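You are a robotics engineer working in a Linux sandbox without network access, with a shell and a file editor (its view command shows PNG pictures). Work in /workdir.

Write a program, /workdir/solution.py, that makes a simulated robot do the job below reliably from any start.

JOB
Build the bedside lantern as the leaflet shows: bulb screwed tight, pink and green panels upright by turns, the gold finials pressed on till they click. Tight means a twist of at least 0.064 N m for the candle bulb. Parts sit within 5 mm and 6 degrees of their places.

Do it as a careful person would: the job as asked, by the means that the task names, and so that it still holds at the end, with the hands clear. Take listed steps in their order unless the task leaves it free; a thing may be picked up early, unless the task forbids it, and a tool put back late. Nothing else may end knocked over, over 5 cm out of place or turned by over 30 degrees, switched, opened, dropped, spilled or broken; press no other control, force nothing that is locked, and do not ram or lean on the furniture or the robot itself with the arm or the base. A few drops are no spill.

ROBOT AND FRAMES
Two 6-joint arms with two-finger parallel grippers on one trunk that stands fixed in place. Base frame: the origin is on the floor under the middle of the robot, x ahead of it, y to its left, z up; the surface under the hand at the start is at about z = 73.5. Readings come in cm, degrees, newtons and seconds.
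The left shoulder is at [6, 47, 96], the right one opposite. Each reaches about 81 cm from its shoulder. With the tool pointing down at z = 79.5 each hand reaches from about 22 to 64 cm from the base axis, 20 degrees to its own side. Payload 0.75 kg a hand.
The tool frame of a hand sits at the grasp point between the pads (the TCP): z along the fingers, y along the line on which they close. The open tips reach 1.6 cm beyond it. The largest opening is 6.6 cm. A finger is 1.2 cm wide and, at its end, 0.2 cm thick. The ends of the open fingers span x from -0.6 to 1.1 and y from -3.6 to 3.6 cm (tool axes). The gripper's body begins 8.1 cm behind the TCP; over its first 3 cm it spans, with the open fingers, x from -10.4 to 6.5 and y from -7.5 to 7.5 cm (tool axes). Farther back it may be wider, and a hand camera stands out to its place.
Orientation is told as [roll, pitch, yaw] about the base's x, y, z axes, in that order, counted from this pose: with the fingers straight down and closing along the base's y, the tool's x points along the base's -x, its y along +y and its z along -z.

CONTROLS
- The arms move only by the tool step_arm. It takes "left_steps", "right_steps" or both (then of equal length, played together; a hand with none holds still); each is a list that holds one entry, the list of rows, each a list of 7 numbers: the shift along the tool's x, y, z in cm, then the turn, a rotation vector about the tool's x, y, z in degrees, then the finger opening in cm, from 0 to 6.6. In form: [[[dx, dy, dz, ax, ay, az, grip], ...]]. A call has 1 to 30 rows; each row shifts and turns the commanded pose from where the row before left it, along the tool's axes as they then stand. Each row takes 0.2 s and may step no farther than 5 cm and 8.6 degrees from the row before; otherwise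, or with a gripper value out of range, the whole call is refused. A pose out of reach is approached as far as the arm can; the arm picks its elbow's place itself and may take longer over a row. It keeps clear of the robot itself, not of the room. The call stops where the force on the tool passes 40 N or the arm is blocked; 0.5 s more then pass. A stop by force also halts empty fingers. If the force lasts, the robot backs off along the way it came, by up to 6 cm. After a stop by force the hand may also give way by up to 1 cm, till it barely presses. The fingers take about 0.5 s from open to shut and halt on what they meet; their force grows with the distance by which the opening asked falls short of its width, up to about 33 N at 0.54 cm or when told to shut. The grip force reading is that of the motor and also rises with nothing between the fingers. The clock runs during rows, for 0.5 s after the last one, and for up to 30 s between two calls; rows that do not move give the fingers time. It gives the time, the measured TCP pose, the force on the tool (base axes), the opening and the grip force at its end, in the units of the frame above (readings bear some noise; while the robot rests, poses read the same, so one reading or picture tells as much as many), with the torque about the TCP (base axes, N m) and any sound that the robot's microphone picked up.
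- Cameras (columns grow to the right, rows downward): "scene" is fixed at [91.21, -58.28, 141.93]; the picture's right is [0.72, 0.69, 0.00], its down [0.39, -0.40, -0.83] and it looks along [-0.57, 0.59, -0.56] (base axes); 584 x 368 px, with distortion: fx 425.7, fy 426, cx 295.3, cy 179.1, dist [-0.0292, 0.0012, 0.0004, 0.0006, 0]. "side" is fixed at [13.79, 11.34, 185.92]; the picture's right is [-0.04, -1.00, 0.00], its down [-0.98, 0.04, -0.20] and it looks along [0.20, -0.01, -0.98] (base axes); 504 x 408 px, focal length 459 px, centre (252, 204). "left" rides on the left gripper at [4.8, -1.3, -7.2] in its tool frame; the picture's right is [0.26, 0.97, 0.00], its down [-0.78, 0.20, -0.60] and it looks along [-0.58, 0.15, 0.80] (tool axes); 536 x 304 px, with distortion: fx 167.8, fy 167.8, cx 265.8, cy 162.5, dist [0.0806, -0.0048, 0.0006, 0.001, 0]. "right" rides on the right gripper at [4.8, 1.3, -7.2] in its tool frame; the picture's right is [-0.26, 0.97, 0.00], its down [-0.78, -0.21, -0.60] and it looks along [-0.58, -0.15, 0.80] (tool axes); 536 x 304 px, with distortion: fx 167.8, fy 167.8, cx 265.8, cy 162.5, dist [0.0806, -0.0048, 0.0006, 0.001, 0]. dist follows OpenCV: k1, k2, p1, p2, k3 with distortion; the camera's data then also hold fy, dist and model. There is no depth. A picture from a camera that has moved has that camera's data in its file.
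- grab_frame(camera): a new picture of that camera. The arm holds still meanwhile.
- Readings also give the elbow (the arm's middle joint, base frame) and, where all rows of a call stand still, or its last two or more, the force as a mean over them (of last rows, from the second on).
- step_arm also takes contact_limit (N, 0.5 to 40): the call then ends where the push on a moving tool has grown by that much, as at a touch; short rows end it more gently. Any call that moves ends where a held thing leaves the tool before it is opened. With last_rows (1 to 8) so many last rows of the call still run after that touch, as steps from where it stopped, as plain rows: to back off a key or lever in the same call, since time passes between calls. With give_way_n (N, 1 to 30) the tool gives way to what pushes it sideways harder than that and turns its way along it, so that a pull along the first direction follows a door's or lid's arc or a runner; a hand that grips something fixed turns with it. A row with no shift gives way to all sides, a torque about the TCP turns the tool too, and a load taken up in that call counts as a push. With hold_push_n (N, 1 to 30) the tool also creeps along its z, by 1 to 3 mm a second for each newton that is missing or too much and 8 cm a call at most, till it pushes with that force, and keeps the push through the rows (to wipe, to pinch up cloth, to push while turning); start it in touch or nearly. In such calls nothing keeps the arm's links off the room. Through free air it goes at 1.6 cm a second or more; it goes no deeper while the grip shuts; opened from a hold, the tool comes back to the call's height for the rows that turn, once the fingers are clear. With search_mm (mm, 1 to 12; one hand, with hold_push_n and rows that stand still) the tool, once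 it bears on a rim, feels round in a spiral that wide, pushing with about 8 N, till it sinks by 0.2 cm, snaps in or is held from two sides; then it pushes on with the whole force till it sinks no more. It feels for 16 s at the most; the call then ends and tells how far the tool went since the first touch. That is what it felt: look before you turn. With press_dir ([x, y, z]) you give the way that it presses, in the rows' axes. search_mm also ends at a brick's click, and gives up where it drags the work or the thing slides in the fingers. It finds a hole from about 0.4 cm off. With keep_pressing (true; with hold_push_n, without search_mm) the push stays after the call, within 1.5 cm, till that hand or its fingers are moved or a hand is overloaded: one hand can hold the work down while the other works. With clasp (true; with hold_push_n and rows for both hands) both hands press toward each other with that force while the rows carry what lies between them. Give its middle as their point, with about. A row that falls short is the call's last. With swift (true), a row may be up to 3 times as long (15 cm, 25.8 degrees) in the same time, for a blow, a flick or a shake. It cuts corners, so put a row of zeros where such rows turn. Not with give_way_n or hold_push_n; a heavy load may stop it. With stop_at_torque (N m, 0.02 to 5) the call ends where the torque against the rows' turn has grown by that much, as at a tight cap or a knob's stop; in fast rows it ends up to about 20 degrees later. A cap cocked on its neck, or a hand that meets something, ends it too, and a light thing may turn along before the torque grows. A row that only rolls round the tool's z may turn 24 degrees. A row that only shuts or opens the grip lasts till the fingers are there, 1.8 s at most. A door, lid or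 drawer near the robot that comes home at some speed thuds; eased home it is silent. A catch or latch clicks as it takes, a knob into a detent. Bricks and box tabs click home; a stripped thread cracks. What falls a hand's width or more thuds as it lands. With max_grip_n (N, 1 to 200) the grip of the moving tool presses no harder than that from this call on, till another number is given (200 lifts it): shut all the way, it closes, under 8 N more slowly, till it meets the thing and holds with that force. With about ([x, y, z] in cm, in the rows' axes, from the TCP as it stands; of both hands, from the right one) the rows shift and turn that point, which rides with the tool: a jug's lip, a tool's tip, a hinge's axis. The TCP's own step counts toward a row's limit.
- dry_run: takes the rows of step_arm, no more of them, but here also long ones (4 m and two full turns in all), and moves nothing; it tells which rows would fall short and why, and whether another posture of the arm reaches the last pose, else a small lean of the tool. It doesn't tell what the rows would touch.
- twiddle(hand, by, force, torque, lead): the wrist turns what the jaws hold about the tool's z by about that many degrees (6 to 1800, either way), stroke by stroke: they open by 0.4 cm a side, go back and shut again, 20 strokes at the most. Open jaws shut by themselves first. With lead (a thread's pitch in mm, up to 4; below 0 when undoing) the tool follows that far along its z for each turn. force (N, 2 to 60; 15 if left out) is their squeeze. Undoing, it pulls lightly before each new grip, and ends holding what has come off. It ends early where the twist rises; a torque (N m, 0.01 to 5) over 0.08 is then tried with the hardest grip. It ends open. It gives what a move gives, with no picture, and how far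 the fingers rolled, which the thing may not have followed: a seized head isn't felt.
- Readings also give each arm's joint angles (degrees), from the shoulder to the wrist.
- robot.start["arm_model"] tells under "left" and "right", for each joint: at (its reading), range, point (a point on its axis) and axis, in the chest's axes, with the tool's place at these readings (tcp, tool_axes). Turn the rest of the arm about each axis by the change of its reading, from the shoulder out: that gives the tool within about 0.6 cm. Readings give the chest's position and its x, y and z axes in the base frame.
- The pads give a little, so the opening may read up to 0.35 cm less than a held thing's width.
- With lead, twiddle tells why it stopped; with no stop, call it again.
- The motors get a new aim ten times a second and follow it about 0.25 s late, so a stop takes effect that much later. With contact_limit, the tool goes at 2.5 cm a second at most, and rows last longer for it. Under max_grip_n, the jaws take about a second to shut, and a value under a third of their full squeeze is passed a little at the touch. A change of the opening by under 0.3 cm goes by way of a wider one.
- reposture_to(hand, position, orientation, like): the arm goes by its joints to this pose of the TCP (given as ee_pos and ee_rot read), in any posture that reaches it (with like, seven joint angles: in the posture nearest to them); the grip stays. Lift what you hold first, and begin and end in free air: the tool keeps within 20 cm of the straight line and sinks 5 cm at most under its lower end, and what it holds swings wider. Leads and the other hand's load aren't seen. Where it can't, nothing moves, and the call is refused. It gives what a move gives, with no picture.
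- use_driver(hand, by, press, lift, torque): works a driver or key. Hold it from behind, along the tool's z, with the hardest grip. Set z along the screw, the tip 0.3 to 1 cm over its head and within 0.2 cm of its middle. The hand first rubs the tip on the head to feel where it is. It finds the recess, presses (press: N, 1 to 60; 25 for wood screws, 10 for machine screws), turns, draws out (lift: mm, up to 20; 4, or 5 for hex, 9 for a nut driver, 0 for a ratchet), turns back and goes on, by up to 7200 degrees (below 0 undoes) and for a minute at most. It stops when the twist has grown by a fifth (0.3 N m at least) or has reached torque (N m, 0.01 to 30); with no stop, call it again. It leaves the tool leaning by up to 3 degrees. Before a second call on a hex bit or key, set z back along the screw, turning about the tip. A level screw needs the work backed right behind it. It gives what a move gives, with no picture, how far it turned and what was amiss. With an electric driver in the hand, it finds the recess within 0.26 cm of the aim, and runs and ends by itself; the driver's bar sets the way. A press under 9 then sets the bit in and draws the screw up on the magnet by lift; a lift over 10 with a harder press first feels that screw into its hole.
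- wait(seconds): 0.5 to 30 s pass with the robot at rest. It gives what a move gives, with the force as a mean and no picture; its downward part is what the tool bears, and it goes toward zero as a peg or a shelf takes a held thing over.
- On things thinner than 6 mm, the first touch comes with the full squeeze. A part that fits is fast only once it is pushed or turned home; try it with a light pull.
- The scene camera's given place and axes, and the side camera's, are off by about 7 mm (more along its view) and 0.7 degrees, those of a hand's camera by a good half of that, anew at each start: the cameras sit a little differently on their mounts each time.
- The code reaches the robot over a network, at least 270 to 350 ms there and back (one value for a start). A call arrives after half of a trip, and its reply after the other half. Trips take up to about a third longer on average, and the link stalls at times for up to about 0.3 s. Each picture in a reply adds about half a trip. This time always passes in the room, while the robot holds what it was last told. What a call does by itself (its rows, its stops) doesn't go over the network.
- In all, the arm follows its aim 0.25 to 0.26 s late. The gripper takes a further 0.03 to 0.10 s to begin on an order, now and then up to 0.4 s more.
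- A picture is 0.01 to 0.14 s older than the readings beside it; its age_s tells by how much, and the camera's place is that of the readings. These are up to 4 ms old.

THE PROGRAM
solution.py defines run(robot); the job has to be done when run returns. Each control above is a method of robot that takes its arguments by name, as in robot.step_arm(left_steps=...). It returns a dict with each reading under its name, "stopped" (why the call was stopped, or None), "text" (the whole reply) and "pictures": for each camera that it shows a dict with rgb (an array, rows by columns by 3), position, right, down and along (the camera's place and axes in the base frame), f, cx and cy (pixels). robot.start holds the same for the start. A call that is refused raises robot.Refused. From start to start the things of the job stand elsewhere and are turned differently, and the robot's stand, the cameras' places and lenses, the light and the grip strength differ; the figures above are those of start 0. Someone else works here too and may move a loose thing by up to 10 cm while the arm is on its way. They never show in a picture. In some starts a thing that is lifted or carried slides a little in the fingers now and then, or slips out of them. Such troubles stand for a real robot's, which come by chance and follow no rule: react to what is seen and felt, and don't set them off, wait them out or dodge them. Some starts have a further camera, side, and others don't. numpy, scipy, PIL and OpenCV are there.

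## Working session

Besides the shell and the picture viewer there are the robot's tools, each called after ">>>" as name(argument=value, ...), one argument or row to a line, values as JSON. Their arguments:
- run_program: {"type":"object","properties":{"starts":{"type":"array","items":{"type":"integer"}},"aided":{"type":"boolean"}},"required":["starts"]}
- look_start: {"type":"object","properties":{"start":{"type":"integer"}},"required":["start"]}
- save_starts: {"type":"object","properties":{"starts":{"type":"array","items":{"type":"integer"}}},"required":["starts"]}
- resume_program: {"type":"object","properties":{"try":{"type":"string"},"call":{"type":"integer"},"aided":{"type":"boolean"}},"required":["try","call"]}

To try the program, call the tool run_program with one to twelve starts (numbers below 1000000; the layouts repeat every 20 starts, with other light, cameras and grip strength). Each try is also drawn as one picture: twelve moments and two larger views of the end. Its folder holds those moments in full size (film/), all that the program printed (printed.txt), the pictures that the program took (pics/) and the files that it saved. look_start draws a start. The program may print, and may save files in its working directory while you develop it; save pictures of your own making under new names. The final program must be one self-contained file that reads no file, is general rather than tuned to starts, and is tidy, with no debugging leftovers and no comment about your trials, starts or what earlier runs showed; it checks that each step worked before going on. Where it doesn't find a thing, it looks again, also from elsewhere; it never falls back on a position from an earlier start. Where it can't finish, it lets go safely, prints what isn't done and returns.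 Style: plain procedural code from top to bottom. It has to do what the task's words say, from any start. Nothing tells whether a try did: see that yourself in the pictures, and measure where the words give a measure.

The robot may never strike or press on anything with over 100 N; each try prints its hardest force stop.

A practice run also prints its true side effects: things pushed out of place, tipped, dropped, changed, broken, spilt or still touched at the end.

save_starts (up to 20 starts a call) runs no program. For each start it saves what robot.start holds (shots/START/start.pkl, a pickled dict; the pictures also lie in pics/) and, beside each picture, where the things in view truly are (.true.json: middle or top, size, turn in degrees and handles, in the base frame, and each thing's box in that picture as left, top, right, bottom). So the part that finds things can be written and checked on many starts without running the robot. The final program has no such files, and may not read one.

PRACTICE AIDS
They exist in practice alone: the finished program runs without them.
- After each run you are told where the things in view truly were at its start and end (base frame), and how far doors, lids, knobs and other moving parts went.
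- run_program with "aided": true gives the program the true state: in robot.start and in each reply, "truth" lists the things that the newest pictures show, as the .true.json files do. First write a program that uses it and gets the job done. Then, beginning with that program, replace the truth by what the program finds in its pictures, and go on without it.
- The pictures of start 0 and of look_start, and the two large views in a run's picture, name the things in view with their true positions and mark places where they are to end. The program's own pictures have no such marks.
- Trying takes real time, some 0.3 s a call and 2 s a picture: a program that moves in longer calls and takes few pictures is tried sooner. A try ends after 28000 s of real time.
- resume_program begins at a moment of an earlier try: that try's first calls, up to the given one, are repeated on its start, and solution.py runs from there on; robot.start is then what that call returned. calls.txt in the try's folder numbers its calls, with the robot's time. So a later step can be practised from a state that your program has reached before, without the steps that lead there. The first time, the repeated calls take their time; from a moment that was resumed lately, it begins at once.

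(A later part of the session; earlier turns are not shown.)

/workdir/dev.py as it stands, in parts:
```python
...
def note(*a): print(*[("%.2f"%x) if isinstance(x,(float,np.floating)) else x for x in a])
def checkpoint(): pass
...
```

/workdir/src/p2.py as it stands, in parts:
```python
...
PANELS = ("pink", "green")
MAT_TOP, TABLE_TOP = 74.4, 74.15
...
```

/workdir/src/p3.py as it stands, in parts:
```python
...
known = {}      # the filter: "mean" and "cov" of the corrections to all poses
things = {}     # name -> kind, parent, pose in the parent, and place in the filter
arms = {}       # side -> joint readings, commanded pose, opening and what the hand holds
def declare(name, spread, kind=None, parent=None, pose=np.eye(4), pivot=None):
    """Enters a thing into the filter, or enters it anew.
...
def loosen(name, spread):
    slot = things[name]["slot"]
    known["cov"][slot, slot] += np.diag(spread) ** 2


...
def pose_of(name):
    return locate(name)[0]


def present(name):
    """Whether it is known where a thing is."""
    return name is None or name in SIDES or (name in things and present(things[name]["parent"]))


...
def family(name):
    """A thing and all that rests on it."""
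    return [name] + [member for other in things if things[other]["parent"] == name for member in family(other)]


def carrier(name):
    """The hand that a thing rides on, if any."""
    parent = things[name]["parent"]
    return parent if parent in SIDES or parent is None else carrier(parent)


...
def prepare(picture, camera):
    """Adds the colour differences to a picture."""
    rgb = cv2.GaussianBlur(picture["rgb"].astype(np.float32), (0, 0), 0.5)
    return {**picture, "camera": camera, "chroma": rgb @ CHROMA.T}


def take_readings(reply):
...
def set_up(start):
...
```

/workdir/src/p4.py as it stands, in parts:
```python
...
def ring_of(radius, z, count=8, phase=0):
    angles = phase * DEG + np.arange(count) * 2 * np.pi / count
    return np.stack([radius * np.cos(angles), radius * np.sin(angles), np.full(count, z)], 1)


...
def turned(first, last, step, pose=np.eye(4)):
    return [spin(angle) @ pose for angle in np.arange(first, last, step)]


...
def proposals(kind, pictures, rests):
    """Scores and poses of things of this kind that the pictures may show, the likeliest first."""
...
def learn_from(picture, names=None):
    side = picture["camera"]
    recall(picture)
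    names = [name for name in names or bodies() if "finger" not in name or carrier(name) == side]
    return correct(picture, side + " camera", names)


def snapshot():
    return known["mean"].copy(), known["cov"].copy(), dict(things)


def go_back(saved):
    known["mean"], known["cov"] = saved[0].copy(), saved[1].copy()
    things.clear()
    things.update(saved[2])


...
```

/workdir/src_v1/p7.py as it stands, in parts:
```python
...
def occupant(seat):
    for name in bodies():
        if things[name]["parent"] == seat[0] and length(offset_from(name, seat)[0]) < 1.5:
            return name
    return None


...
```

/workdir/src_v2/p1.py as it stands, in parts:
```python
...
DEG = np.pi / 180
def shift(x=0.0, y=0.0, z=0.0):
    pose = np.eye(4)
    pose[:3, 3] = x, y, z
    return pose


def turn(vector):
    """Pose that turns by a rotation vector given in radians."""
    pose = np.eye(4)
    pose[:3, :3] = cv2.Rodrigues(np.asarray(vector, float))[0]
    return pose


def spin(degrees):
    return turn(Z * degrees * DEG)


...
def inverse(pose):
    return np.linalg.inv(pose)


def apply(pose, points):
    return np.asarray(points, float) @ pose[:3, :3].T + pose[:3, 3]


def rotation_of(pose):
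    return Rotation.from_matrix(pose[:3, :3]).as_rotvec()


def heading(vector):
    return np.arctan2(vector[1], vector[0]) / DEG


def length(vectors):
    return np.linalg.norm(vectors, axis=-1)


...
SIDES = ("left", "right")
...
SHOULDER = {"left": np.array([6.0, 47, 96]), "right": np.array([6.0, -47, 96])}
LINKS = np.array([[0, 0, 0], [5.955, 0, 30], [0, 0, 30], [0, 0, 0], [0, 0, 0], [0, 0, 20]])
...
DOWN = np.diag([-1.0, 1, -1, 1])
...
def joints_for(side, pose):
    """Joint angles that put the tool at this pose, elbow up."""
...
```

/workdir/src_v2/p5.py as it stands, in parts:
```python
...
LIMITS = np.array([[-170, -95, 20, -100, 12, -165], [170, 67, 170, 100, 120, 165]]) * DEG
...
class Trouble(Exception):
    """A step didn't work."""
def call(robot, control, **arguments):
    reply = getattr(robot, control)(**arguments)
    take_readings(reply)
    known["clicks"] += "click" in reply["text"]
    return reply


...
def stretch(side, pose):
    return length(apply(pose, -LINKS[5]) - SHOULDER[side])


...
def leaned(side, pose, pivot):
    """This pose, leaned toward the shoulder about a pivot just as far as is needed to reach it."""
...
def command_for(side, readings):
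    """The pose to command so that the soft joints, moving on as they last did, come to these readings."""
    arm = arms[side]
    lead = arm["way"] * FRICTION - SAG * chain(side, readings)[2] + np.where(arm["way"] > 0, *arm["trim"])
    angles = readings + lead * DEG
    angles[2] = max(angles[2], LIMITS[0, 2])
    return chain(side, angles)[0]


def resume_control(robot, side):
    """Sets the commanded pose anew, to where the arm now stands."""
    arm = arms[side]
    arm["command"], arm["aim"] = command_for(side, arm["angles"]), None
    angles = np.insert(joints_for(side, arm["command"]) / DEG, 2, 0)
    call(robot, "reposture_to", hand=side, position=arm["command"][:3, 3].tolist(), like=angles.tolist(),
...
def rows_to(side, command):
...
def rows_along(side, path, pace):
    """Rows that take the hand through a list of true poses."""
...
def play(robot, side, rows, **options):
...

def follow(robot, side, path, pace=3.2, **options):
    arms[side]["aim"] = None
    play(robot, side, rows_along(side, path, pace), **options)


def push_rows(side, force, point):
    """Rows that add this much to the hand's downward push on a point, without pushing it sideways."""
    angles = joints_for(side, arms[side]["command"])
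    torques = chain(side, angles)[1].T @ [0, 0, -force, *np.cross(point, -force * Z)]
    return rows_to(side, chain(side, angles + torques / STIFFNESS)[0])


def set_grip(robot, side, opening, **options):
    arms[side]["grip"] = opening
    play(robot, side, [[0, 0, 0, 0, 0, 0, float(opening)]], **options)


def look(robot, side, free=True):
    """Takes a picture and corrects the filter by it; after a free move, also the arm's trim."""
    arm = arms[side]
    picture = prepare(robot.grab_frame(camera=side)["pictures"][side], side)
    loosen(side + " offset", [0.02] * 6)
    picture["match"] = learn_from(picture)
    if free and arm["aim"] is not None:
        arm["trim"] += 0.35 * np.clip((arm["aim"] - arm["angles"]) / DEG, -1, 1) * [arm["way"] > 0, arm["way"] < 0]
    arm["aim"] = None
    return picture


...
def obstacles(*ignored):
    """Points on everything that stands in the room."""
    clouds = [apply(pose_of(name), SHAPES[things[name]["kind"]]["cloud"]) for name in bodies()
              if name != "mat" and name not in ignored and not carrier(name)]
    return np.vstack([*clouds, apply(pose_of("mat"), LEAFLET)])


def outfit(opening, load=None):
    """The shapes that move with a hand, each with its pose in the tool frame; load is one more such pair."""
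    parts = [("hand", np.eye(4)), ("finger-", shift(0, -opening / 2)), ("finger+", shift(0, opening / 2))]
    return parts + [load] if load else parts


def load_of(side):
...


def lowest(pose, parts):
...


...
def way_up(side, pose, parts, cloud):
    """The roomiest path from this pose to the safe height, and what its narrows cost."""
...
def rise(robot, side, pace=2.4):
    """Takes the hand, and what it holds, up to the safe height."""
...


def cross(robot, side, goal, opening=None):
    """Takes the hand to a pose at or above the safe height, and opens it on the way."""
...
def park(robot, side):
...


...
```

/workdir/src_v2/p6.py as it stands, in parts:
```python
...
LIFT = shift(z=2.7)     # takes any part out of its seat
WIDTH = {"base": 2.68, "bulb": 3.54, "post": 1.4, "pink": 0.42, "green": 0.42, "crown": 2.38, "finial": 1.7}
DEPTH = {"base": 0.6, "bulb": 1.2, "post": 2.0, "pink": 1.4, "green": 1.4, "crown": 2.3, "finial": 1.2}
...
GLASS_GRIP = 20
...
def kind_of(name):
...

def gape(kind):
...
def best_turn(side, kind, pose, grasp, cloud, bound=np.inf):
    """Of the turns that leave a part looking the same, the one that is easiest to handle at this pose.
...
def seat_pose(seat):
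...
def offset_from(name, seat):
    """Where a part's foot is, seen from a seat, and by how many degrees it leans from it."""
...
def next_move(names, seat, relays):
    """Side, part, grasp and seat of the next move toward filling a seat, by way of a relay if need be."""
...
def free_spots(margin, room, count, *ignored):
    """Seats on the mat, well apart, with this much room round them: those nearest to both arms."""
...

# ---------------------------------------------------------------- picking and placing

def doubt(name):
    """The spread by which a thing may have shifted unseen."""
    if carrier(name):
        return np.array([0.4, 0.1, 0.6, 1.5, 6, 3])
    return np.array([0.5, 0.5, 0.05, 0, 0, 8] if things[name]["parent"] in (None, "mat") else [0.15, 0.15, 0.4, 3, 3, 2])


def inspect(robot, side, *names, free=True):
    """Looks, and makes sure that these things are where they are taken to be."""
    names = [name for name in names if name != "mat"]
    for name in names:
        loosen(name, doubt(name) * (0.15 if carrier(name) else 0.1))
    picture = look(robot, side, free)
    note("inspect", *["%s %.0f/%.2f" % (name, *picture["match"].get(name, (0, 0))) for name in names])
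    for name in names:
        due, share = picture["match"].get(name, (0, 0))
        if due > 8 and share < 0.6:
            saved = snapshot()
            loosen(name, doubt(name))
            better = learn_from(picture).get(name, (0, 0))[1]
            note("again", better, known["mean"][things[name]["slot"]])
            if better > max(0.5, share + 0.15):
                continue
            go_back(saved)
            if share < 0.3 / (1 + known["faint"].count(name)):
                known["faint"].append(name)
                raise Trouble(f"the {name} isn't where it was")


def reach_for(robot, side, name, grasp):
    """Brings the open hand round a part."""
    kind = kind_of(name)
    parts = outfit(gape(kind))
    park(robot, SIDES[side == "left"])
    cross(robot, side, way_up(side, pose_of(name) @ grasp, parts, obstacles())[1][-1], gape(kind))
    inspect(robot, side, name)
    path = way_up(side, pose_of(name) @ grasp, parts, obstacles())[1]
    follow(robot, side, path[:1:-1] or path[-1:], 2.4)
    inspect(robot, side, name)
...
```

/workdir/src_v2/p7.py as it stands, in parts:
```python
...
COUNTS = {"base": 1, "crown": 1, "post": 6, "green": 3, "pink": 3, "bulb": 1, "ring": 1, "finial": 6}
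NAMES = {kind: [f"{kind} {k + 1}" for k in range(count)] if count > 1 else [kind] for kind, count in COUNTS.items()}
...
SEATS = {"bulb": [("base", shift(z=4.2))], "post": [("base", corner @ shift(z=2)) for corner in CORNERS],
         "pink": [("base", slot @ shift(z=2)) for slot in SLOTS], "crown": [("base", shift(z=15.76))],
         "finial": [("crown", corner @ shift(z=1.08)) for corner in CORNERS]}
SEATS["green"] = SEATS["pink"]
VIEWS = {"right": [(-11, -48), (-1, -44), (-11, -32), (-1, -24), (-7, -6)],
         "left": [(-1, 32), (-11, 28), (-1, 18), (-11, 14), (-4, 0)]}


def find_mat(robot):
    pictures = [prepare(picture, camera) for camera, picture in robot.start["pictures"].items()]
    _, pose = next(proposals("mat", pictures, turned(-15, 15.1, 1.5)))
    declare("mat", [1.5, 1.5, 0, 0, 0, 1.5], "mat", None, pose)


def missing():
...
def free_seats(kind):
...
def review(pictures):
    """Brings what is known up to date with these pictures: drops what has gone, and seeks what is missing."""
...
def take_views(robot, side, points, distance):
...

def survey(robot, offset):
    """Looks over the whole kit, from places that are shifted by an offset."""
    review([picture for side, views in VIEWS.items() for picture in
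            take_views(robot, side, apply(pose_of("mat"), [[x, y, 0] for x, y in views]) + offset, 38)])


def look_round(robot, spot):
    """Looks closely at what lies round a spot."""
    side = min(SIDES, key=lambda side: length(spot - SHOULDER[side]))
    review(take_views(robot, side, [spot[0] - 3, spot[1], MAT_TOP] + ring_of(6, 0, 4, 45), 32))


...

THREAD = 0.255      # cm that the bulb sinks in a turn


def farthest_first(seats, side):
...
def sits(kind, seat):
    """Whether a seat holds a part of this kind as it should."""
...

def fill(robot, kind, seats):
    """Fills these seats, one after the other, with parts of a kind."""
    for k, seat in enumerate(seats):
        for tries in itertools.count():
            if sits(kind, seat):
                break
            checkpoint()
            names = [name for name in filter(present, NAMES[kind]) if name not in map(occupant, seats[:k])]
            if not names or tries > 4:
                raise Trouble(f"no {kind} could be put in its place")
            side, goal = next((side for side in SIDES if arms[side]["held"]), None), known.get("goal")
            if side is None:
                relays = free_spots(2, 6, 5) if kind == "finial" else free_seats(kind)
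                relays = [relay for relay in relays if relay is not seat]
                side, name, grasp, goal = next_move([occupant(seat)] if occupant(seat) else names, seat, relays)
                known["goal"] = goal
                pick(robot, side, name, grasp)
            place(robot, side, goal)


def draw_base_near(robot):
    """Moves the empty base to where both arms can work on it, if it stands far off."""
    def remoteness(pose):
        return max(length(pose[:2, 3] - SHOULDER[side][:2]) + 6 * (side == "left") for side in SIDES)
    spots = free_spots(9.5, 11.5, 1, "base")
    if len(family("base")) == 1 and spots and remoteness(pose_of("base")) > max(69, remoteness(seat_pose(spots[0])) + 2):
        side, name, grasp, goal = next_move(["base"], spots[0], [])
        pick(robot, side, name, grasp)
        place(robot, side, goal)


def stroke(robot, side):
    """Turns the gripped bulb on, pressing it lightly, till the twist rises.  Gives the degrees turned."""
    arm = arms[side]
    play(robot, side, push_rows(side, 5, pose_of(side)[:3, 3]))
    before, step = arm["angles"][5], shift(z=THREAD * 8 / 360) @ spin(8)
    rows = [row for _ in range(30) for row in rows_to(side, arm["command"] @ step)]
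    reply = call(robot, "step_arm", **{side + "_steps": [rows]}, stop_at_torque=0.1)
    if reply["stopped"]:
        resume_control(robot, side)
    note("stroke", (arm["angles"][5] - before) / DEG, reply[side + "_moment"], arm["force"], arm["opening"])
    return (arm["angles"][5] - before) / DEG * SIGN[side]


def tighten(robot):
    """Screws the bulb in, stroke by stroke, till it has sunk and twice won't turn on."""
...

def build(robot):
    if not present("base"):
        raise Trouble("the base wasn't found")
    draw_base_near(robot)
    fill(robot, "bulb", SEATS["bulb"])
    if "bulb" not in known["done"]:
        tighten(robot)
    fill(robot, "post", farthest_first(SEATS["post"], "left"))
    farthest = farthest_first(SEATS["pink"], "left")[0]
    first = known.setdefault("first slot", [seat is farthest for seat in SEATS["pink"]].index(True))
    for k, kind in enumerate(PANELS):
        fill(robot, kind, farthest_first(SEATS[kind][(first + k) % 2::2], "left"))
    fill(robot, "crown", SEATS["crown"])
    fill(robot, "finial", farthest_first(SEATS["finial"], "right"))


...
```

```bash
cd /workdir && cat fake.py && python - <<'E'
def sub(f,a,b):
    s=open(f).read(); assert s.count(a)==1,(f,a,s.count(a)); open(f,'w').write(s.replace(a,b))
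f='src/p5.py'
sub(f,'''    reply = getattr(robot, control)(**arguments)
    take_readings(reply)''','''    try:
        reply = getattr(robot, control)(**arguments)
    except robot.Refused as refusal:
        raise Trouble(f"a move was refused: {refusal}") from refusal
    take_readings(reply)''')
sub(f,'''    arm = arms[side]
    arm["command"], arm["aim"] = command_for(side, arm["angles"]), None
    angles = np.insert(joints_for(side, arm["command"]) / DEG, 2, 0)
    call(robot, "reposture_to", hand=side, position=arm["command"][:3, 3].tolist(), like=angles.tolist(),
         orientation=Rotation.from_matrix((arm["command"] @ DOWN)[:3, :3]).as_euler("xyz", degrees=True).tolist())
''','''    arm = arms[side]
    for _ in range(4):
        arm["command"], arm["aim"] = command_for(side, arm["angles"]), None
        position, angles = arm["command"][:3, 3], np.insert(joints_for(side, arm["command"]) / DEG, 2, 0)
        orientation = Rotation.from_matrix((arm["command"] @ DOWN)[:3, :3]).as_euler("xyz", degrees=True)
        try:
            call(robot, "reposture_to", hand=side, position=position.tolist(), orientation=orientation.tolist(),
                 like=angles.tolist())
            return
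        except Trouble:
            call(robot, "step_arm", **{side + "_steps": [rows_to(side, shift(z=2) @ arm["command"])]})
''')
sub(f,'''def follow(robot, side, path, pace=3.2, **options):
    arms[side]["aim"] = None
    play(robot, side, rows_along(side, path, pace), **options)
''','''def follow(robot, side, path, pace=3.2, onward=False):
    """Takes the hand through a list of poses: from where it is, or onward from where it was last aimed."""
    if not onward:
        arms[side]["aim"] = None
    play(robot, side, rows_along(side, path, pace))
''')
sub(f,'arm["trim"] += 0.35 *','arm["trim"] += 0.4 *')

s=open('src/p6.py').read()
head=s[:s.index('# ---------------------------------------------------------------- picking and placing')]
tail='''# ---------------------------------------------------------------- picking and placing

NUDGES = [(0, 0), (0, 0), (0.25, 0), (-0.25, 0), (0, 0.25), (0, -0.25), (0.5, 0), (-0.5, 0),
          (0.3, 0.35), (-0.3, -0.35), (0.3, -0.35), (-0.3, 0.35)]


def doubt(name):
    """The spread by which a thing may have shifted unseen."""
    if carrier(name):
        return np.array([0.4, 0.1, 0.6, 1, 6, 2])
    return np.array([0.5, 0.5, 0.05, 0, 0, 8] if things[name]["parent"] in (None, "mat") else [0.15, 0.15, 0.4, 3, 3, 2])


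def inspect(robot, side, *names, free=True):
    """Looks, and makes sure that these things are where they are taken to be."""
    names = [name for name in names if name != "mat"]
    for name in names:
        loosen(name, doubt(name) * (0.02 if carrier(name) else 0.1))
    picture = look(robot, side, free)
    note("inspect", *["%s %.0f/%.2f" % (name, *picture["match"].get(name, (0, 0))) for name in names])
    for name in names:
        due, share = picture["match"].get(name, (0, 0))
        mirrors_base = name == "bulb" and "base" in names
        if due > 8 and share < 0.55 and not mirrors_base:
            saved = snapshot()
            loosen(name, doubt(name))
            better = learn_from(picture).get(name, (0, 0))[1]
            note("again", better, known["mean"][things[name]["slot"]])
            if better > max(0.55, share + 0.2):
                continue
            go_back(saved)
            if share < 0.3 / (1 + known["faint"].count(name)):
                known["faint"].append(name)
                raise Trouble(f"the {name} isn't where it was")


def reach_for(robot, side, name, grasp):
    """Brings the open hand round a part."""
    kind = kind_of(name)
    parts = outfit(gape(kind))
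    park(robot, SIDES[side == "left"])
    cross(robot, side, way_up(side, pose_of(name) @ grasp, parts, obstacles())[1][-1], gape(kind))
    inspect(robot, side, name)
    path = way_up(side, pose_of(name) @ grasp, parts, obstacles())[1]
    follow(robot, side, path[:1:-1] or path[-1:], 2.4)
    inspect(robot, side, name)
    for _ in range(3):
        follow(robot, side, [pose_of(name) @ grasp], 1.2)
        inspect(robot, side, name)
        miss = (inverse(pose_of(name) @ grasp) @ pose_of(side))[:3, 3]
        note("at", name, miss)
        if length(miss) < 0.25:
            break


def holding(side, kind):
    return max(0.1, WIDTH[kind] - 0.45) < arms[side]["opening"] < WIDTH[kind] + 0.3


def shut(robot, side, name):
    kind = kind_of(name)
    set_grip(robot, side, 0, max_grip_n=GLASS_GRIP if kind == "bulb" else 200)
    note("opening", arms[side]["opening"])
    if not holding(side, kind):
        set_grip(robot, side, gape(kind))
        raise Trouble(f"the fingers missed the {name}")


def open_up(robot, side, kind):
    """Eases the push, then opens the fingers."""
    arm = arms[side]
    arm["way"] = np.zeros(6)
    rows = rows_to(side, command_for(side, arm["angles"]))
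    arm["grip"] = gape(kind)
    play(robot, side, rows + [[0, 0, 0, 0, 0, 0, arm["grip"]]])


def check_load(robot, side, *others, free=True):
    name = arms[side]["held"]
    if not holding(side, kind_of(name)):
        raise Trouble(f"the {name} has slipped out of the fingers")
    inspect(robot, side, name, *others, free=free)


def pick(robot, side, name, grasp):
    """Grips a part and lifts it out of its seat.  The pads centre it and square it up between them."""
    kind, parent = kind_of(name), things[name]["parent"]
    reach_for(robot, side, name, grasp)
    shut(robot, side, name)
    arms[side].update(held=name, origin=(parent, inverse(pose_of(parent)) @ pose_of(name)))
    miss = inverse(pose_of(side)) @ pose_of(name) @ grasp
    held = shift(*miss[:3, 3] * [1, 0, 1]) @ turn(rotation_of(miss) * [0, 1, kind not in PANELS]) @ inverse(grasp)
    spread = [0.08, 0.04, 0.08, 2, 2, 2] if kind == "crown" else [0.08, 0.04, 0.08, 0.4, 0.8, 0.5]
    declare(name, spread, kind, side, held, np.array([0, 0, 0.7]))
    follow(robot, side, [LIFT @ pose_of(side)], 1.2)
    check_load(robot, side)
    note("held", known["mean"][things[name]["slot"]])


def hand_at(side, target, height):
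    """Tool pose that has the held part at this height over a target pose."""
    return shift(z=height) @ target @ inverse(load_of(side)[1])


def bring(robot, side, seat):
    """Carries the held part to just over a seat.  Gives the seat, turned as the part is."""
    name = arms[side]["held"]
    kind = kind_of(name)
    for stage in range(2):
        load, cloud = load_of(side), obstacles()
        each = best_turn(side, kind, seat_pose(seat), inverse(load[1]), cloud)[1]
        if each is None:
            raise Trouble(f"the {name} can't be brought to its place as it is held")
        path = way_up(side, hand_at(side, seat_pose(seat) @ each, LIFT[2, 3]), outfit(WIDTH[kind], load), cloud)[1]
        if stage == 0 or abs(joints_for(side, path[-1]) - arms[side]["angles"]).max() > 10 * DEG:
            cross(robot, side, path[-1])
        if stage == 1:
            follow(robot, side, path[:1:-1] or path[-1:], 2.4)
        check_load(robot, side, seat[0])
    return seat[0], seat[1] @ each


def swung(side, hand, offset):
    """This tool pose, turned about the wrist so that the held part's foot shifts by an offset."""
    wrist = apply(hand, -LINKS[5])
    lever = (hand @ load_of(side)[1])[:3, 3] - wrist
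    return shift(*wrist) @ turn(np.cross(lever, offset) / (lever @ lever)) @ shift(*-wrist) @ hand


def hover(robot, side, seat, height, aside):
    """Brings the held part from above to a height over a seat, with its foot swung aside, and checks it there."""
    name = arms[side]["held"]
    for _ in range(3):
        hand = hand_at(side, seat_pose(seat), height)
        above = [hand_at(side, seat_pose(seat), height + 1.2)] * int(offset_from(name, seat)[0][2] < height + 1)
        follow(robot, side, above + [swung(side, hand, aside)], 0.9)
        check_load(robot, side, seat[0])
        miss = pose_of(name)[:3, 3] - seat_pose(seat)[:3, 3] - aside - Z * height
        note("hover", miss @ seat_pose(seat)[:3, :3], offset_from(name, seat)[1], known["mean"][things[name]["slot"]])
        if length(miss[:2]) < 0.25:
            break


def enter_sideways(robot, side, seat):
    """Takes the held panel down beside its slot, and in between the round sockets, which centre it."""
    along, across = seat_pose(seat)[:3, :2].T
    aside = 0.95 * across * np.sign(across @ (seat_pose(seat) - pose_of(seat[0]))[:3, 3] + 1e-6)
    hover(robot, side, seat, 2.7, aside)
    hand = hand_at(side, seat_pose(seat), 1.7)
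    follow(robot, side, [swung(side, hand, offset) for offset in (aside, 0 * aside, 0.3 * along, -0.3 * along, 0 * aside)], 0.25)
    note("between", offset_from(arms[side]["held"], seat)[0], arms[side]["force"])


def lower(robot, side, seat):
    """Lowers the held part in short steps, so that it can only bear lightly on a rim.  Tells if it went in."""
    name = arms[side]["held"]
    depth = DEPTH[kind_of(name)]
    for k, height in enumerate((depth - 0.45, depth - 0.95, -0.2)):
        follow(robot, side, [hand_at(side, seat_pose(seat), height)], 0.5, k > 0 or kind_of(name) in PANELS)
        foot = offset_from(name, seat)[0]
        note("lower", height, foot, arms[side]["force"])
        if foot[2] > height + 0.27:
            break
    return foot[2] < min(0.8, depth - 0.55)


def insert(robot, side, seat):
    """Sets the held part into a seat.  Whenever it lands on the rim, it is tried anew a little to one side."""
    name = arms[side]["held"]
    kind = kind_of(name)
    for nudge in NUDGES:
        nudge = spin(heading(pose_of(side)[:3, 1]) - 90 * (kind not in PANELS)) @ [*nudge, 0, 0]
        nudged = seat[0], shift(*nudge[:3] @ pose_of(seat[0])[:3, :3]) @ seat[1]
        if kind in PANELS:
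            enter_sideways(robot, side, nudged)
        else:
            hover(robot, side, nudged, DEPTH[kind] + 0.7, np.zeros(3))
        if lower(robot, side, nudged):
            return
    raise Trouble(f"the {name} doesn't go into its place")


def press_home(robot, side, clicks):
    """Pushes the held finial on ever harder, till it has clicked."""
    name = arms[side]["held"]
    for _ in range(5):
        if known["clicks"] > clicks:
            break
        play(robot, side, push_rows(side, 6, pose_of(name)[:3, 3]))
        note("press", pose_of(name)[:3, 3], arms[side]["force"])
    if known["clicks"] > clicks:
        known["done"].add(name)


def let_go(robot, side, seat):
    """Leaves the held part resting in a seat."""
    name = arms[side]["held"]
    loose = seat[0] in (None, "mat")
    pose = shift(*(inverse(pose_of(seat[0])) @ pose_of(name) - seat[1])[:2, 3] * loose) @ seat[1]
    declare(name, [0.2, 0.2, 0.02, 0, 0, 2] if loose else [0.08, 0.08, 0.25, 1.5, 1.5, 1.5], kind_of(name), seat[0], pose)
    arms[side]["held"] = None
    open_up(robot, side, kind_of(name))


def place(robot, side, seat):
    name = arms[side]["held"]
    seat, clicks = bring(robot, side, seat), known["clicks"]
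    insert(robot, side, seat)
    if seat[0] == "crown":
        press_home(robot, side, clicks)
    let_go(robot, side, seat)
    inspect(robot, side, name, seat[0], free=False)
    rise(robot, side)
    inspect(robot, side, name, seat[0])
    note("placed", name, *offset_from(name, seat))

'''
open('src/p6.py','w').write(head+tail)
sub('src/p6.py','names = [name for name in names if name != "mat"]','names = [name for name in names if name not in (None, "mat")]')
E
```

```text
# kinematic dry run of the whole job on a layout's truth
from dev import *
import dev
class Fake:
    class Refused(Exception): pass
    def __init__(s,n):
        s.start=load(n); s.q={k:joints_for(k,read_pose(s.start,k)) for k in SIDES}; s.cmd={k:read_pose(s.start,k) for k in SIDES}; s.op={k:6.6 for k in SIDES}; s.t=0; s.turned=0; s.n=0; s.room=2
    def reply(s,stopped=None,text=''):
        r=dict(stopped=stopped,text=text,time=s.t); s.n+=1
        for k in SIDES:
            T=chain(k,s.q[k])[0]; r[k+'_ee_pos']=T[:3,3]; r[k+'_ee_rot']=Rotation.from_matrix((T@DOWN)[:3,:3]).as_euler('xyz',degrees=True)
            r[k+'_opening']=s.op[k]; r[k+'_contact_force']=[0,0,0]; r[k+'_moment']=[0,0,0]
        return r
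    def settle(s,k):
        c=joints_for(k,s.cmd[k]); c=c+SAG*chain(k,c)[2]*DEG; s.q[k]=np.clip(s.q[k],c-FRICTION*DEG,c+FRICTION*DEG)
    def step_arm(s,**kw):
        k='left' if 'left_steps' in kw else 'right'; text=''; stopped=None
        rows=kw[k+'_steps'][0]; assert len(rows)<=30; s.t+=1+.2*len(rows)
        for r in rows:
            assert length(np.array(r[:3]))<=5 and length(np.array(r[3:6]))<=8.6
            s.cmd[k]=s.cmd[k]@shift(*r[:3])@turn(np.array(r[3:6])*DEG)
            if len(rows)>1: s.settle(k)
            if stretch(k,s.cmd[k])>60.55: text='out of reach'
            if 'stop_at_torque' in kw:
                s.turned+=8
                if s.turned>1080: stopped='torque'; break
            if r[6]==0 and s.op[k]>0 and not arms[k]['held']:
                T=chain(k,s.q[k])[0]; n=min([n for n in bodies() if kind_of(n) in WIDTH],key=lambda n:min(length((pose_of(n)@g)[:3,3]-T[:3,3]) for g in GRASPS[kind_of(n)])); s.op[k]=WIDTH[kind_of(n)]-.1
            elif r[6]>0: s.op[k]=r[6]
            if arms[k]['held'] and 'finial' in arms[k]['held'] and len(rows)==1: text='click'
            if len(rows)>6 and 'stop_at_torque' not in kw:
                T=chain(k,s.q[k])[0]; c=clearance(k,T,outfit(s.op[k]),s.cloud())
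                if c<0.0: print('   touch',k,'%.2f'%c,T[:3,3],arms[k]['held'])
        return s.reply(stopped,text)
    def cloud(s):
        if getattr(s,'cn',None)!=s.n: s.cn=s.n; s.c=obstacles()
        return s.c
    def reposture_to(s,hand,position,orientation,like):
        s.cmd[hand]=read_pose({hand+'_ee_pos':position,hand+'_ee_rot':orientation},hand); s.settle(hand); return s.reply()
def fake_look(robot,side,free=True):
    arms[side]['aim']=None; robot.t+=.5; return {'match':{}}
dev.look=fake_look
def setup(n):
    robot=Fake(n); set_up(robot.start); find_mat(robot); M=pose_of('mat'); c={}
    for t in truth(n):
        k=KIND[t['name']]; c[k]=c.get(k,0)+1; name=NAMES[k][c[k]-1]; P=shift(*t['centre'][:2],MAT_TOP)@spin(t['yaw'])
        if k!='finial': declare(name,[0]*6,k,None,P)
        if k in HOLDERS: declare('holder of '+name,[0]*6,HOLDERS[k],None,P)
    B=pose_of('base')[:3,3]; b=apply(M,[9,-11,0])
    declare('bulb',[0]*6,'bulb',None,shift(*b)); declare('ring',[0]*6,'ring',None,M@shift(14,-5))
    for k,(x,y) in enumerate([(3.5,-38.5),(-7.5,-35.5),(-7.4,-43.6),(-18,-50.6),(-13,-35.6),(-3.2,-46.2)]):
        declare(f'finial {k+1}',[0]*6,'finial',None,M@shift(x,y)@(shift(z=-.25)@lying(1.1,.85)[18] if (k==5 and n in(0,7,10,11)) or (k==2 and n==7) else np.eye(4)))
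    for k in SIDES: resume_control(robot,k)
    return robot
if __name__=='__main__':
  for n in map(int,sys.argv[1:]):
    robot=setup(n); plans=[]; t=time.time()
    dev.note=lambda *a: plans.append('%s%s%s%.0f/%.1f'%((a[2] or '-')[0].upper(),(a[3] or '--')[:2],a[4][:1].upper(),a[5] or 0,a[1])) if a[0]=='plan' else None
    print(n,'base',pose_of('base')[:2,3],[round(length(pose_of('base')[:2,3]-SHOULDER[k][:2])) for k in SIDES])
    try: build(robot)
    except Trouble as e: print('   TROUBLE',e)
    print('   ',' '.join(plans),'| %.0f s %d calls cpu %.0f'%(robot.t,robot.n,time.time()-t),flush=True)
```

```bash
cd /workdir && python - <<'E'
def sub(f,a,b):
    s=open(f).read(); assert s.count(a)==1,(f,a,s.count(a)); open(f,'w').write(s.replace(a,b))
f='src/p7.py'
sub(f,'''VIEWS = {"right": [(-11, -48), (-1, -44), (-11, -32), (-1, -24), (-7, -6)],
         "left": [(-1, 32), (-11, 28), (-1, 18), (-11, 14), (-4, 0)]}


def find_mat(robot):
    pictures = [prepare(picture, camera) for camera, picture in robot.start["pictures"].items()]
    _, pose = next(proposals("mat", pictures, turned(-15, 15.1, 1.5)))
    declare("mat", [1.5, 1.5, 0, 0, 0, 1.5], "mat", None, pose)
''','''VIEWS = {"right": [(-12, -48), (0, -44), (-13, -31), (-2, -26), (-8, -8), (7, -12)],
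         "left": [(-16, 30), (-6, 35), (3, 28), (-16, 16), (-6, 19), (4, 10), (-4, 0)]}


def find_mat(robot):
    """Finds the mat that the kit lies on; if need be, looks again with the hands held higher."""
    pictures = robot.start["pictures"]
    for _ in range(3):
        for _, pose in proposals("mat", [prepare(pictures[camera], camera) for camera in pictures], turned(-15, 15.1, 1.5)):
            declare("mat", [1.5, 1.5, 0, 0, 0, 1.5], "mat", None, pose)
            return
        for side in SIDES:
            follow(robot, side, [leaned(side, shift(z=6) @ pose_of(side), pose_of(side)[:3, 3] - 300 * Z)])
        pictures = {camera: robot.grab_frame(camera=camera)["pictures"][camera] for camera in pictures}
    raise Trouble("the kit wasn't found")
''')
sub(f,'''def survey(robot, offset):
    """Looks over the whole kit, from places that are shifted by an offset."""
    review([picture for side, views in VIEWS.items() for picture in
            take_views(robot, side, apply(pose_of("mat"), [[x, y, 0] for x, y in views]) + offset, 38)])


def look_round(robot, spot):
    """Looks closely at what lies round a spot."""
    side = min(SIDES, key=lambda side: length(spot - SHOULDER[side]))
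    review(take_views(robot, side, [spot[0] - 3, spot[1], MAT_TOP] + ring_of(6, 0, 4, 45), 32))
''','''def survey(robot, count):
    """Looks over the whole kit, each time from other places, and a second time if something is missing."""
    pictures = []
    for offset in (ring_of(4 * (count > 0), 0, 1, 137 * count), ring_of(4, 0, 1, 137 * count + 200)):
        for side, views in VIEWS.items():
            pictures += take_views(robot, side, apply(pose_of("mat"), [[x, y, 0] for x, y in views]) + offset, 38)
        review(pictures)
        if not missing():
            break


def look_round(robot, spot):
    """Looks closely at what is round a spot."""
    side = min(SIDES, key=lambda side: length(spot - SHOULDER[side]))
    review(take_views(robot, side, [[spot[0] + x, spot[1] + y, MAT_TOP] for x, y in ((-7, -9), (2, -8), (2, 8), (-7, 9))], 35))
''')
s=open(f).read()
a=s.index('def fill(robot'); b=s.index('def stroke(robot'); c=s.index('def build(robot')
s=s[:a]+'''def fill(robot, kind, seats):
    """Fills these seats, one after the other, with parts of a kind, and then looks whether all sit well."""
    if all(sits(kind, seat) for seat in seats):
        return
    for k, seat in enumerate(seats):
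        for tries in itertools.count():
            if sits(kind, seat):
                break
            checkpoint()
            names = [name for name in filter(present, NAMES[kind])
                     if name not in map(occupant, seats[:k]) and name not in known["done"]]
            if not names or tries > 4:
                raise Trouble(f"no {kind} could be put in its place")
            side = next((side for side in SIDES if arms[side]["held"]), None)
            if side is None:
                relays = free_spots(2, 6, 5) if kind == "finial" else free_seats(kind)
                relays = [relay for relay in relays if relay is not seat]
                side, name, grasp, known["goal"] = next_move([occupant(seat)] if occupant(seat) else names, seat, relays)
                pick(robot, side, name, grasp)
            place(robot, side, known["goal"])
    if kind != "bulb":
        look_round(robot, seat_pose(SEATS["bulb"][0])[:3, 3])
    note("sits", [(occupant(seat), *offset_from(occupant(seat), seat)) for seat in seats if occupant(seat)])
    if not all(sits(kind, seat) for seat in seats):
        raise Trouble(f"a {kind} doesn't sit as it should")


def put_back(robot):
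    """Sets what the hands hold back where it came from."""
    for side in SIDES:
        if arms[side]["held"]:
            place(robot, side, arms[side]["origin"])


def draw_base_near(robot):
    """Slides the empty base to where both arms can work on it, if it stands far off."""
    def remoteness(pose):
        return max(length(pose[:2, 3] - SHOULDER[side][:2]) + 6 * (side == "left") for side in SIDES)
    spots = free_spots(9.5, 11.5, 1, "base")
    if len(family("base")) > 1 or not spots or remoteness(pose_of("base")) < max(69, remoteness(seat_pose(spots[0])) + 2):
        return
    put_back(robot)
    side, _, grasp, goal = next_move(["base"], spots[0], [])
    reach_for(robot, side, "base", grasp)
    shut(robot, side, "base")
    start, way = pose_of(side), (seat_pose(goal) - pose_of("base"))[:3, 3] * [1, 1, 0]
    follow(robot, side, [shift(*way * k / 4) @ start for k in range(1, 5)], 0.6)
    things["base"]["pivot"] = things["base"]["pivot"] + (pose_of(side) - start)[:3, 3] * [1, 1, 0]
    loosen("base", doubt("base"))
    open_up(robot, side, "base")
    inspect(robot, side, "base", free=False)
    rise(robot, side)
    inspect(robot, side, "base")
    note("drawn", pose_of("base")[:3, 3], seat_pose(goal)[:3, 3])


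'''+s[b:c]+'''def panel_seats(kind):
    """Every other slot: pink begins with the slot that is hardest to reach."""
    farthest = farthest_first(SEATS[kind], "left")[0]
    first = known.setdefault("first slot", [seat is farthest for seat in SEATS[kind]].index(True))
    return farthest_first(SEATS[kind][(first + PANELS.index(kind)) % 2::2], "left")


def build(robot):
    """Takes the leaflet's steps in their order, passing over what is done."""
    if not present("base"):
        raise Trouble("the base wasn't found")
    if "bulb" not in known["done"] and not MODE:
        draw_base_near(robot)
        fill(robot, "bulb", SEATS["bulb"])
        tighten(robot)
    if "crown" not in known["done"]:
        if MODE: draw_base_near(robot)
        fill(robot, "post", farthest_first(SEATS["post"], "left"))
        for kind in PANELS * (MODE != 1):
            fill(robot, kind, panel_seats(kind))
        fill(robot, "crown", SEATS["crown"])
        known["done"].add("crown")
    if not present("crown"):
        raise Trouble("the crown isn't to be seen")
    fill(robot, "finial", farthest_first(SEATS["finial"], "right"))


def draw_back(robot):
    """Takes the hands up, clear of everything, and forgets what has slipped out of them."""
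    for side in SIDES:
        name = arms[side]["held"]
        if name and not holding(side, kind_of(name)):
            arms[side]["held"] = None
            del things[name]
        elif not name and arms[side]["grip"] == 0:
            set_grip(robot, side, min(6.6, arms[side]["opening"] + 1.6))
        rise(robot, side)


def recover(robot, count):
    """After a trouble: finds out anew where things are, and how a held part lies in the fingers."""
    spot = pose_of(known["busy"])[:3, 3]
    draw_back(robot)
    look_round(robot, spot)
    if missing():
        survey(robot, count)
    for side in SIDES:
        name = arms[side]["held"]
        for spot in free_spots(2, 4, 1) if name else ():
            park(robot, SIDES[side == "left"])
            loosen(name, doubt(name))
            bring(robot, side, spot)
            note("gauged", known["mean"][things[name]["slot"]])
            rise(robot, side)


def wind_up(robot):
    """Sets down what is still held, and takes the hands clear."""
    try:
        draw_back(robot)
        put_back(robot)
    except Trouble as trouble:
        print(f"While setting a part down: {trouble}.")
    for side in SIDES:
        try:
            if arms[side]["held"]:
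                follow(robot, side, [shift(z=MAT_TOP - lowest(pose_of(side), outfit(0, load_of(side)))) @ pose_of(side)], 0.6)
                let_go(robot, side, (None, pose_of(arms[side]["held"])))
            park(robot, side)
        except Trouble as trouble:
            print(f"While taking the {side} hand clear: {trouble}.")


def not_done():
    """The steps of the job that aren't known to be done."""
    steps = ["bulb"] * ("bulb" not in known["done"])
    for kind in ("post", *PANELS, "crown", "finial"):
        if sum(present(seat[0]) and sits(kind, seat) for seat in SEATS[kind]) < COUNTS[kind]:
            steps.append(kind)
    return steps


def run(robot):
    global MODE
    MODE = 1 + int(abs(robot.start["left_ee_pos"][0]) * 100 + 0.5) % 2
    set_up(robot.start)
    for count in range(ROUNDS):
        try:
            if "mat" not in things:
                for side in SIDES:
                    resume_control(robot, side)
                find_mat(robot)
                survey(robot, 0)
            else:
                recover(robot, count)
            build(robot)
            break
        except Trouble as trouble:
            note("TROUBLE", trouble)
            print(f"Trouble: {trouble}.")
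    if "mat" in things:
        wind_up(robot)
    print("Not done: " + ", ".join(not_done()) + "." if not_done() else "The lantern is built.")

MODE = 0
'''
s=s.replace('THREAD = 0.255      # cm that the bulb sinks in a turn\n','THREAD = 0.255      # cm that the bulb sinks in a turn\nROUNDS = 4\n')
open(f,'w').write(s)
E
python - <<'E'
import sys; sys.path.insert(0,'/workdir')
from util import *
print([(s,1+int(abs(load(s)['left_ee_pos'][0])*100+.5)%2) for s in range(20)])
E
cd /workdir; (timeout 550 python fake.py 0 8 > o1.txt 2>&1 &); timeout 550 python fake.py 16 7 > o2.txt 2>&1; sleep 5; cut -c1-600 o1.txt o2.txt
```

```text
[(0, 2), (1, 2), (2, 2), (3, 2), (4, 2), (5, 2), (6, 2), (7, 2), (8, 1), (9, 2), (10, 1), (11, 1), (12, 1), (13, 1), (14, 1), (15, 2), (16, 1), (17, 1), (18, 2), (19, 1)]
0 base [39.   9.4] [50, 65]
Traceback (most recent call last):
  File "/workdir/fake.py", line 60, in <module>
    try: build(robot)
         ~~~~~^^^^^^^
  File "/workdir/src/p7.py", line 217, in build
    fill(robot, "post", farthest_first(SEATS["post"], "left"))
    ~~~~^^^^^^^^^^^^^^^^^^^^^^^^^^^^^^^^^^^^^^^^^^^^^^^^^^^^^^
  File "/workdir/src/p7.py", line 123, in fill
    look_round(robot, seat_pose(SEATS["bulb"][0])[:3, 3])
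    ~~~~~~~~~~^^^^^^^^^^^^^^^^^^^^^^^^^^^^^^^^^^^^^^^^^^^
  File "/workdir/src/p7.py", line 80, in look_round
    review(take_views(robot, side, [[spot[0] + x, spot[1] + y, MAT_TOP] for x, y in ((-7, -9), (2, -8), (2, 8), (-7, 9))], 35))
           ~~~~~~~~~~^^^^^^^^^^^^^^^^^^^^^^^^^^^^^^^^^^^^^^^^^^^^^^^^^^^^^^^^^^^^^^^^^^^^^^^^^^^^^^^^^^^^^^^^^^^^^^^^^^^^^^^^^
  File "/workdir/src/p7.py", line 61, in take_views
    cross(robot, side, view_of(side, point, distance), None if arms[side]["held"] else 6.6)
                       ~~~~~~~^^^^^^^^^^^^^^^^^^^^^^^
  File "/workdir/src/p5.py", line 268, in view_of
    pose = leaned(side, pose @ shift(-4.8 + 0.2 * distance, 0, 7.2 - distance), point)
  File "/workdir/src/p5.py", line 45, in leaned
    pose = shift(*pivot) @ turn(axis * excess / length(apply(pose, -LINKS[5]) - pivot)) @ shift(*-pivot) @ pose
                                                                                                 ^^^^^^
TypeError: bad operand type for unary -: 'list'
16 base [38.  11.4] [48, 67]
Traceback (most recent call last):
  File "/workdir/fake.py", line 60, in <module>
    try: build(robot)
         ~~~~~^^^^^^^
  File "/workdir/src/p7.py", line 217, in build
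    fill(robot, "post", farthest_first(SEATS["post"], "left"))
    ~~~~^^^^^^^^^^^^^^^^^^^^^^^^^^^^^^^^^^^^^^^^^^^^^^^^^^^^^^
  File "/workdir/src/p7.py", line 123, in fill
    look_round(robot, seat_pose(SEATS["bulb"][0])[:3, 3])
    ~~~~~~~~~~^^^^^^^^^^^^^^^^^^^^^^^^^^^^^^^^^^^^^^^^^^^
  File "/workdir/src/p7.py", line 80, in look_round
    review(take_views(robot, side, [[spot[0] + x, spot[1] + y, MAT_TOP] for x, y in ((-7, -9), (2, -8), (2, 8), (-7, 9))], 35))
           ~~~~~~~~~~^^^^^^^^^^^^^^^^^^^^^^^^^^^^^^^^^^^^^^^^^^^^^^^^^^^^^^^^^^^^^^^^^^^^^^^^^^^^^^^^^^^^^^^^^^^^^^^^^^^^^^^^^
  File "/workdir/src/p7.py", line 61, in take_views
    cross(robot, side, view_of(side, point, distance), None if arms[side]["held"] else 6.6)
                       ~~~~~~~^^^^^^^^^^^^^^^^^^^^^^^
  File "/workdir/src/p5.py", line 268, in view_of
    pose = leaned(side, pose @ shift(-4.8 + 0.2 * distance, 0, 7.2 - distance), point)
  File "/workdir/src/p5.py", line 45, in leaned
    pose = shift(*pivot) @ turn(axis * excess / length(apply(pose, -LINKS[5]) - pivot)) @ shift(*-pivot) @ pose
                                                                                                 ^^^^^^
TypeError: bad operand type for unary -: 'list'
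```

```bash
cd /workdir && python - <<'E'
def sub(f,a,b):
    s=open(f).read(); assert s.count(a)==1,(f,a,s.count(a)); open(f,'w').write(s.replace(a,b))
sub('src/p7.py','''    review(take_views(robot, side, [[spot[0] + x, spot[1] + y, MAT_TOP] for x, y in ((-7, -9), (2, -8), (2, 8), (-7, 9))], 35))
''','''    points = np.array([[spot[0] + x, spot[1] + y, MAT_TOP] for x, y in ((-7, -9), (2, -8), (2, 8), (-7, 9))])
    review(take_views(robot, side, points, 35))
''')
sub('src/p7.py','''% 2
    set_up(robot.start)''','''% 2
    set_up(robot.start)
    note("MODE", MODE)''')
sub('fake.py','dev.look=fake_look','dev.look=fake_look\ndev.review=lambda p:None')
sub('fake.py','    try: build(robot)','    try: survey(robot,0); survey(robot,1); build(robot); wind_up(robot); print(not_done())')
sub('fake.py',"            if stretch(k,s.cmd[k])>60.55: text='out of reach'\n","            if stretch(k,s.cmd[k])>60.55: text='out of reach'\n            q=joints_for(k,s.cmd[k])\n            if (q<LIMITS[0]-3*DEG).any() or (q>LIMITS[1]+3*DEG).any(): print('   limit',k,q/DEG)\n")
E
(timeout 550 python fake.py 0 8 > o1.txt 2>&1 &); timeout 550 python fake.py 16 7 > o2.txt 2>&1; sleep 8; cut -c1-500 o1.txt | head -30;  cut -c1-500 o2.txt | head -30
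```

```text
0 base [39.   9.4] [50, 65]
   limit right [ 49.37  26.76  65.61 -26.51 123.62 135.88]
   limit right [ 49.26  26.09  66.83 -28.   125.99 141.38]
   limit right [ 49.26  27.28  67.89 -27.53 123.1  142.48]
   limit right [ 49.26  26.68  62.68 -29.53 128.22 139.09]
   limit right [ 49.26  26.08  57.48 -31.51 133.35 135.71]
   limit right [ 49.88  28.3   56.1  -30.03 130.97 130.71]
   limit right [ 50.27  28.82  55.15 -28.6  128.31 125.5 ]
   limit right [ 50.67  29.35  54.18 -27.16 125.64 120.28]
[]
    Rbu28/0.2 Lpo10/0.1 Lpo10/0.1 Lpo0/0.1 Lpo0/0.1 Lpo0/0.1 Lpo0/0.1 Lpi10/1.4 Lpi0/0.8 Lpi0/0.8 Lgr0/0.9 Lgr0/0.9 Lgr0/1.0 Lcr40/1.0 Rfi48/2.0 Rfi48/2.0 Rfi40/1.5 Rfi40/1.5 Rfi15/1.3 Rfi48/2.4 | 1098 s 401 calls cpu 18
8 base [48.9 -4.9] [67, 60]
   touch right -0.12 [48.65 -4.87 79.6 ] None
   touch right -0.33 [48.29 -4.69 79.6 ] None
   touch right -0.29 [47.75 -4.44 79.6 ] None
   touch right -0.26 [47.21 -4.19 79.6 ] None
   touch right -0.31 [46.68 -3.93 79.6 ] None
   touch right -0.17 [46.14 -3.68 79.6 ] None
   touch right -0.01 [44.52 -2.92 79.6 ] None
   limit right [ 15.55  44.82  36.46 -33.26 124.17 123.07]
   limit right [ 16.28  45.51  31.6  -34.18 126.76 118.56]
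   limit right [ 17.46  43.42  33.08 -32.42 123.8  114.13]
[]
    Rba15/0.1 Rbu15/0.1 Rpo30/0.4 Lpo30/0.7 Lpo30/0.3 Lpo20/0.2 Lpo10/0.1 Lpo0/0.1 LpiR20/4.4 Rpi0/1.4 Lpi28/1.4 Lpi0/1.1 LgrR20/4.6 Rgr20/1.6 Lgr20/1.0 Lgr10/1.0 Rcr15/0.3 Rfi40/1.4 Rfi28/1.3 Rfi28/1.3 Rfi15/0.8 Rfi0/0.7 Rfi0/0.5 | 1205 s 439 calls cpu 28
16 base [38.  11.4] [48, 67]
   limit right [ 50.95  28.29  63.1  -26.25 124.67 136.8 ]
   limit right [ 50.52  27.61  64.29 -27.43 127.41 142.12]
   limit right [ 50.51  28.77  65.51 -26.92 124.43 143.31]
   limit right [ 50.51  28.3   60.26 -28.96 129.51 139.97]
   limit right [ 50.51  27.83  55.01 -31.   134.58 136.62]
   limit right [ 50.88  29.93  53.41 -29.74 132.79 131.8 ]
   limit right [ 51.02  30.4   52.59 -28.26 130.12 126.64]
   limit right [ 51.16  30.87  51.77 -26.77 127.44 121.45]
   limit right [ 51.3   31.34  50.94 -25.27 124.74 116.24]
[]
    Rbu28/0.4 Lpo10/0.1 Lpo0/0.1 Lpo0/0.1 Lpo0/0.1 Lpo0/0.1 Lpo0/0.1 Lpi0/1.0 Lpi0/0.7 Lpi0/0.9 Lgr0/0.8 Lgr0/0.9 Lgr0/1.0 Lcr28/0.3 Rfi48/2.5 Rfi48/2.2 Rfi40/1.5 Rfi40/1.5 Rfi15/1.3 Rfi15/1.3 | 1101 s 400 calls cpu 20
7 base [37.9 -0.7] [57, 56]
[]
    Rbu15/0.1 Rpo30/0.5 Lpo30/0.5 Lpo10/0.2 Lpo10/0.1 Lpo0/0.1 Lpo0/0.1 LpiR0/4.1 Rpi0/1.3 Lpi0/0.9 Lpi0/0.8 Lgr20/1.5 Lgr20/1.2 Lgr0/0.9 Rcr15/0.3 Rfi28/1.3 Rfi28/1.3 Rfi15/1.2 Rfi15/1.3 Rfi48/1.9 Rfi48/2.3 | 1153 s 416 calls cpu 27
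```

```bash
cd /workdir && sed -i "s/print('   limit',k,q\/DEG)/print('   limit',k,q\/DEG,s.cmd[k][:3,3],[f.name for f in __import__('traceback').extract_stack()[1:-3]])/" fake.py && timeout 550 python fake.py 16 2>&1 | cut -c1-250 | head -8
```

```text
16 base [38.  11.4] [48, 67]
   limit right [ 50.95  28.29  63.1  -26.25 124.67 136.8 ] [ 35.41 -22.29 104.4 ] ['build', 'fill', 'pick', 'reach_for', 'cross', 'follow']
   limit right [ 50.52  27.61  64.29 -27.43 127.41 142.12] [ 34.89 -23.44 105.14] ['build', 'fill', 'pick', 'reach_for', 'cross', 'follow']
   limit right [ 50.51  28.77  65.51 -26.92 124.43 143.31] [ 35.42 -23.04 103.37] ['build', 'fill', 'place', 'bring', 'cross', 'follow']
   limit right [ 50.51  28.3   60.26 -28.96 129.51 139.97] [ 35.35 -23.14 106.53] ['build', 'fill', 'place', 'bring', 'cross', 'follow']
   limit right [ 50.51  27.83  55.01 -31.   134.58 136.62] [ 34.96 -23.4  109.62] ['build', 'fill', 'place', 'bring', 'cross', 'follow']
   limit right [ 50.88  29.93  53.41 -29.74 132.79 131.8 ] [ 35.57 -22.18 108.27] ['build', 'fill', 'place', 'bring', 'cross', 'follow']
   limit right [ 51.02  30.4   52.59 -28.26 130.12 126.64] [ 36.13 -21.28 107.58] ['build', 'fill', 'place', 'bring', 'cross', 'follow']
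```

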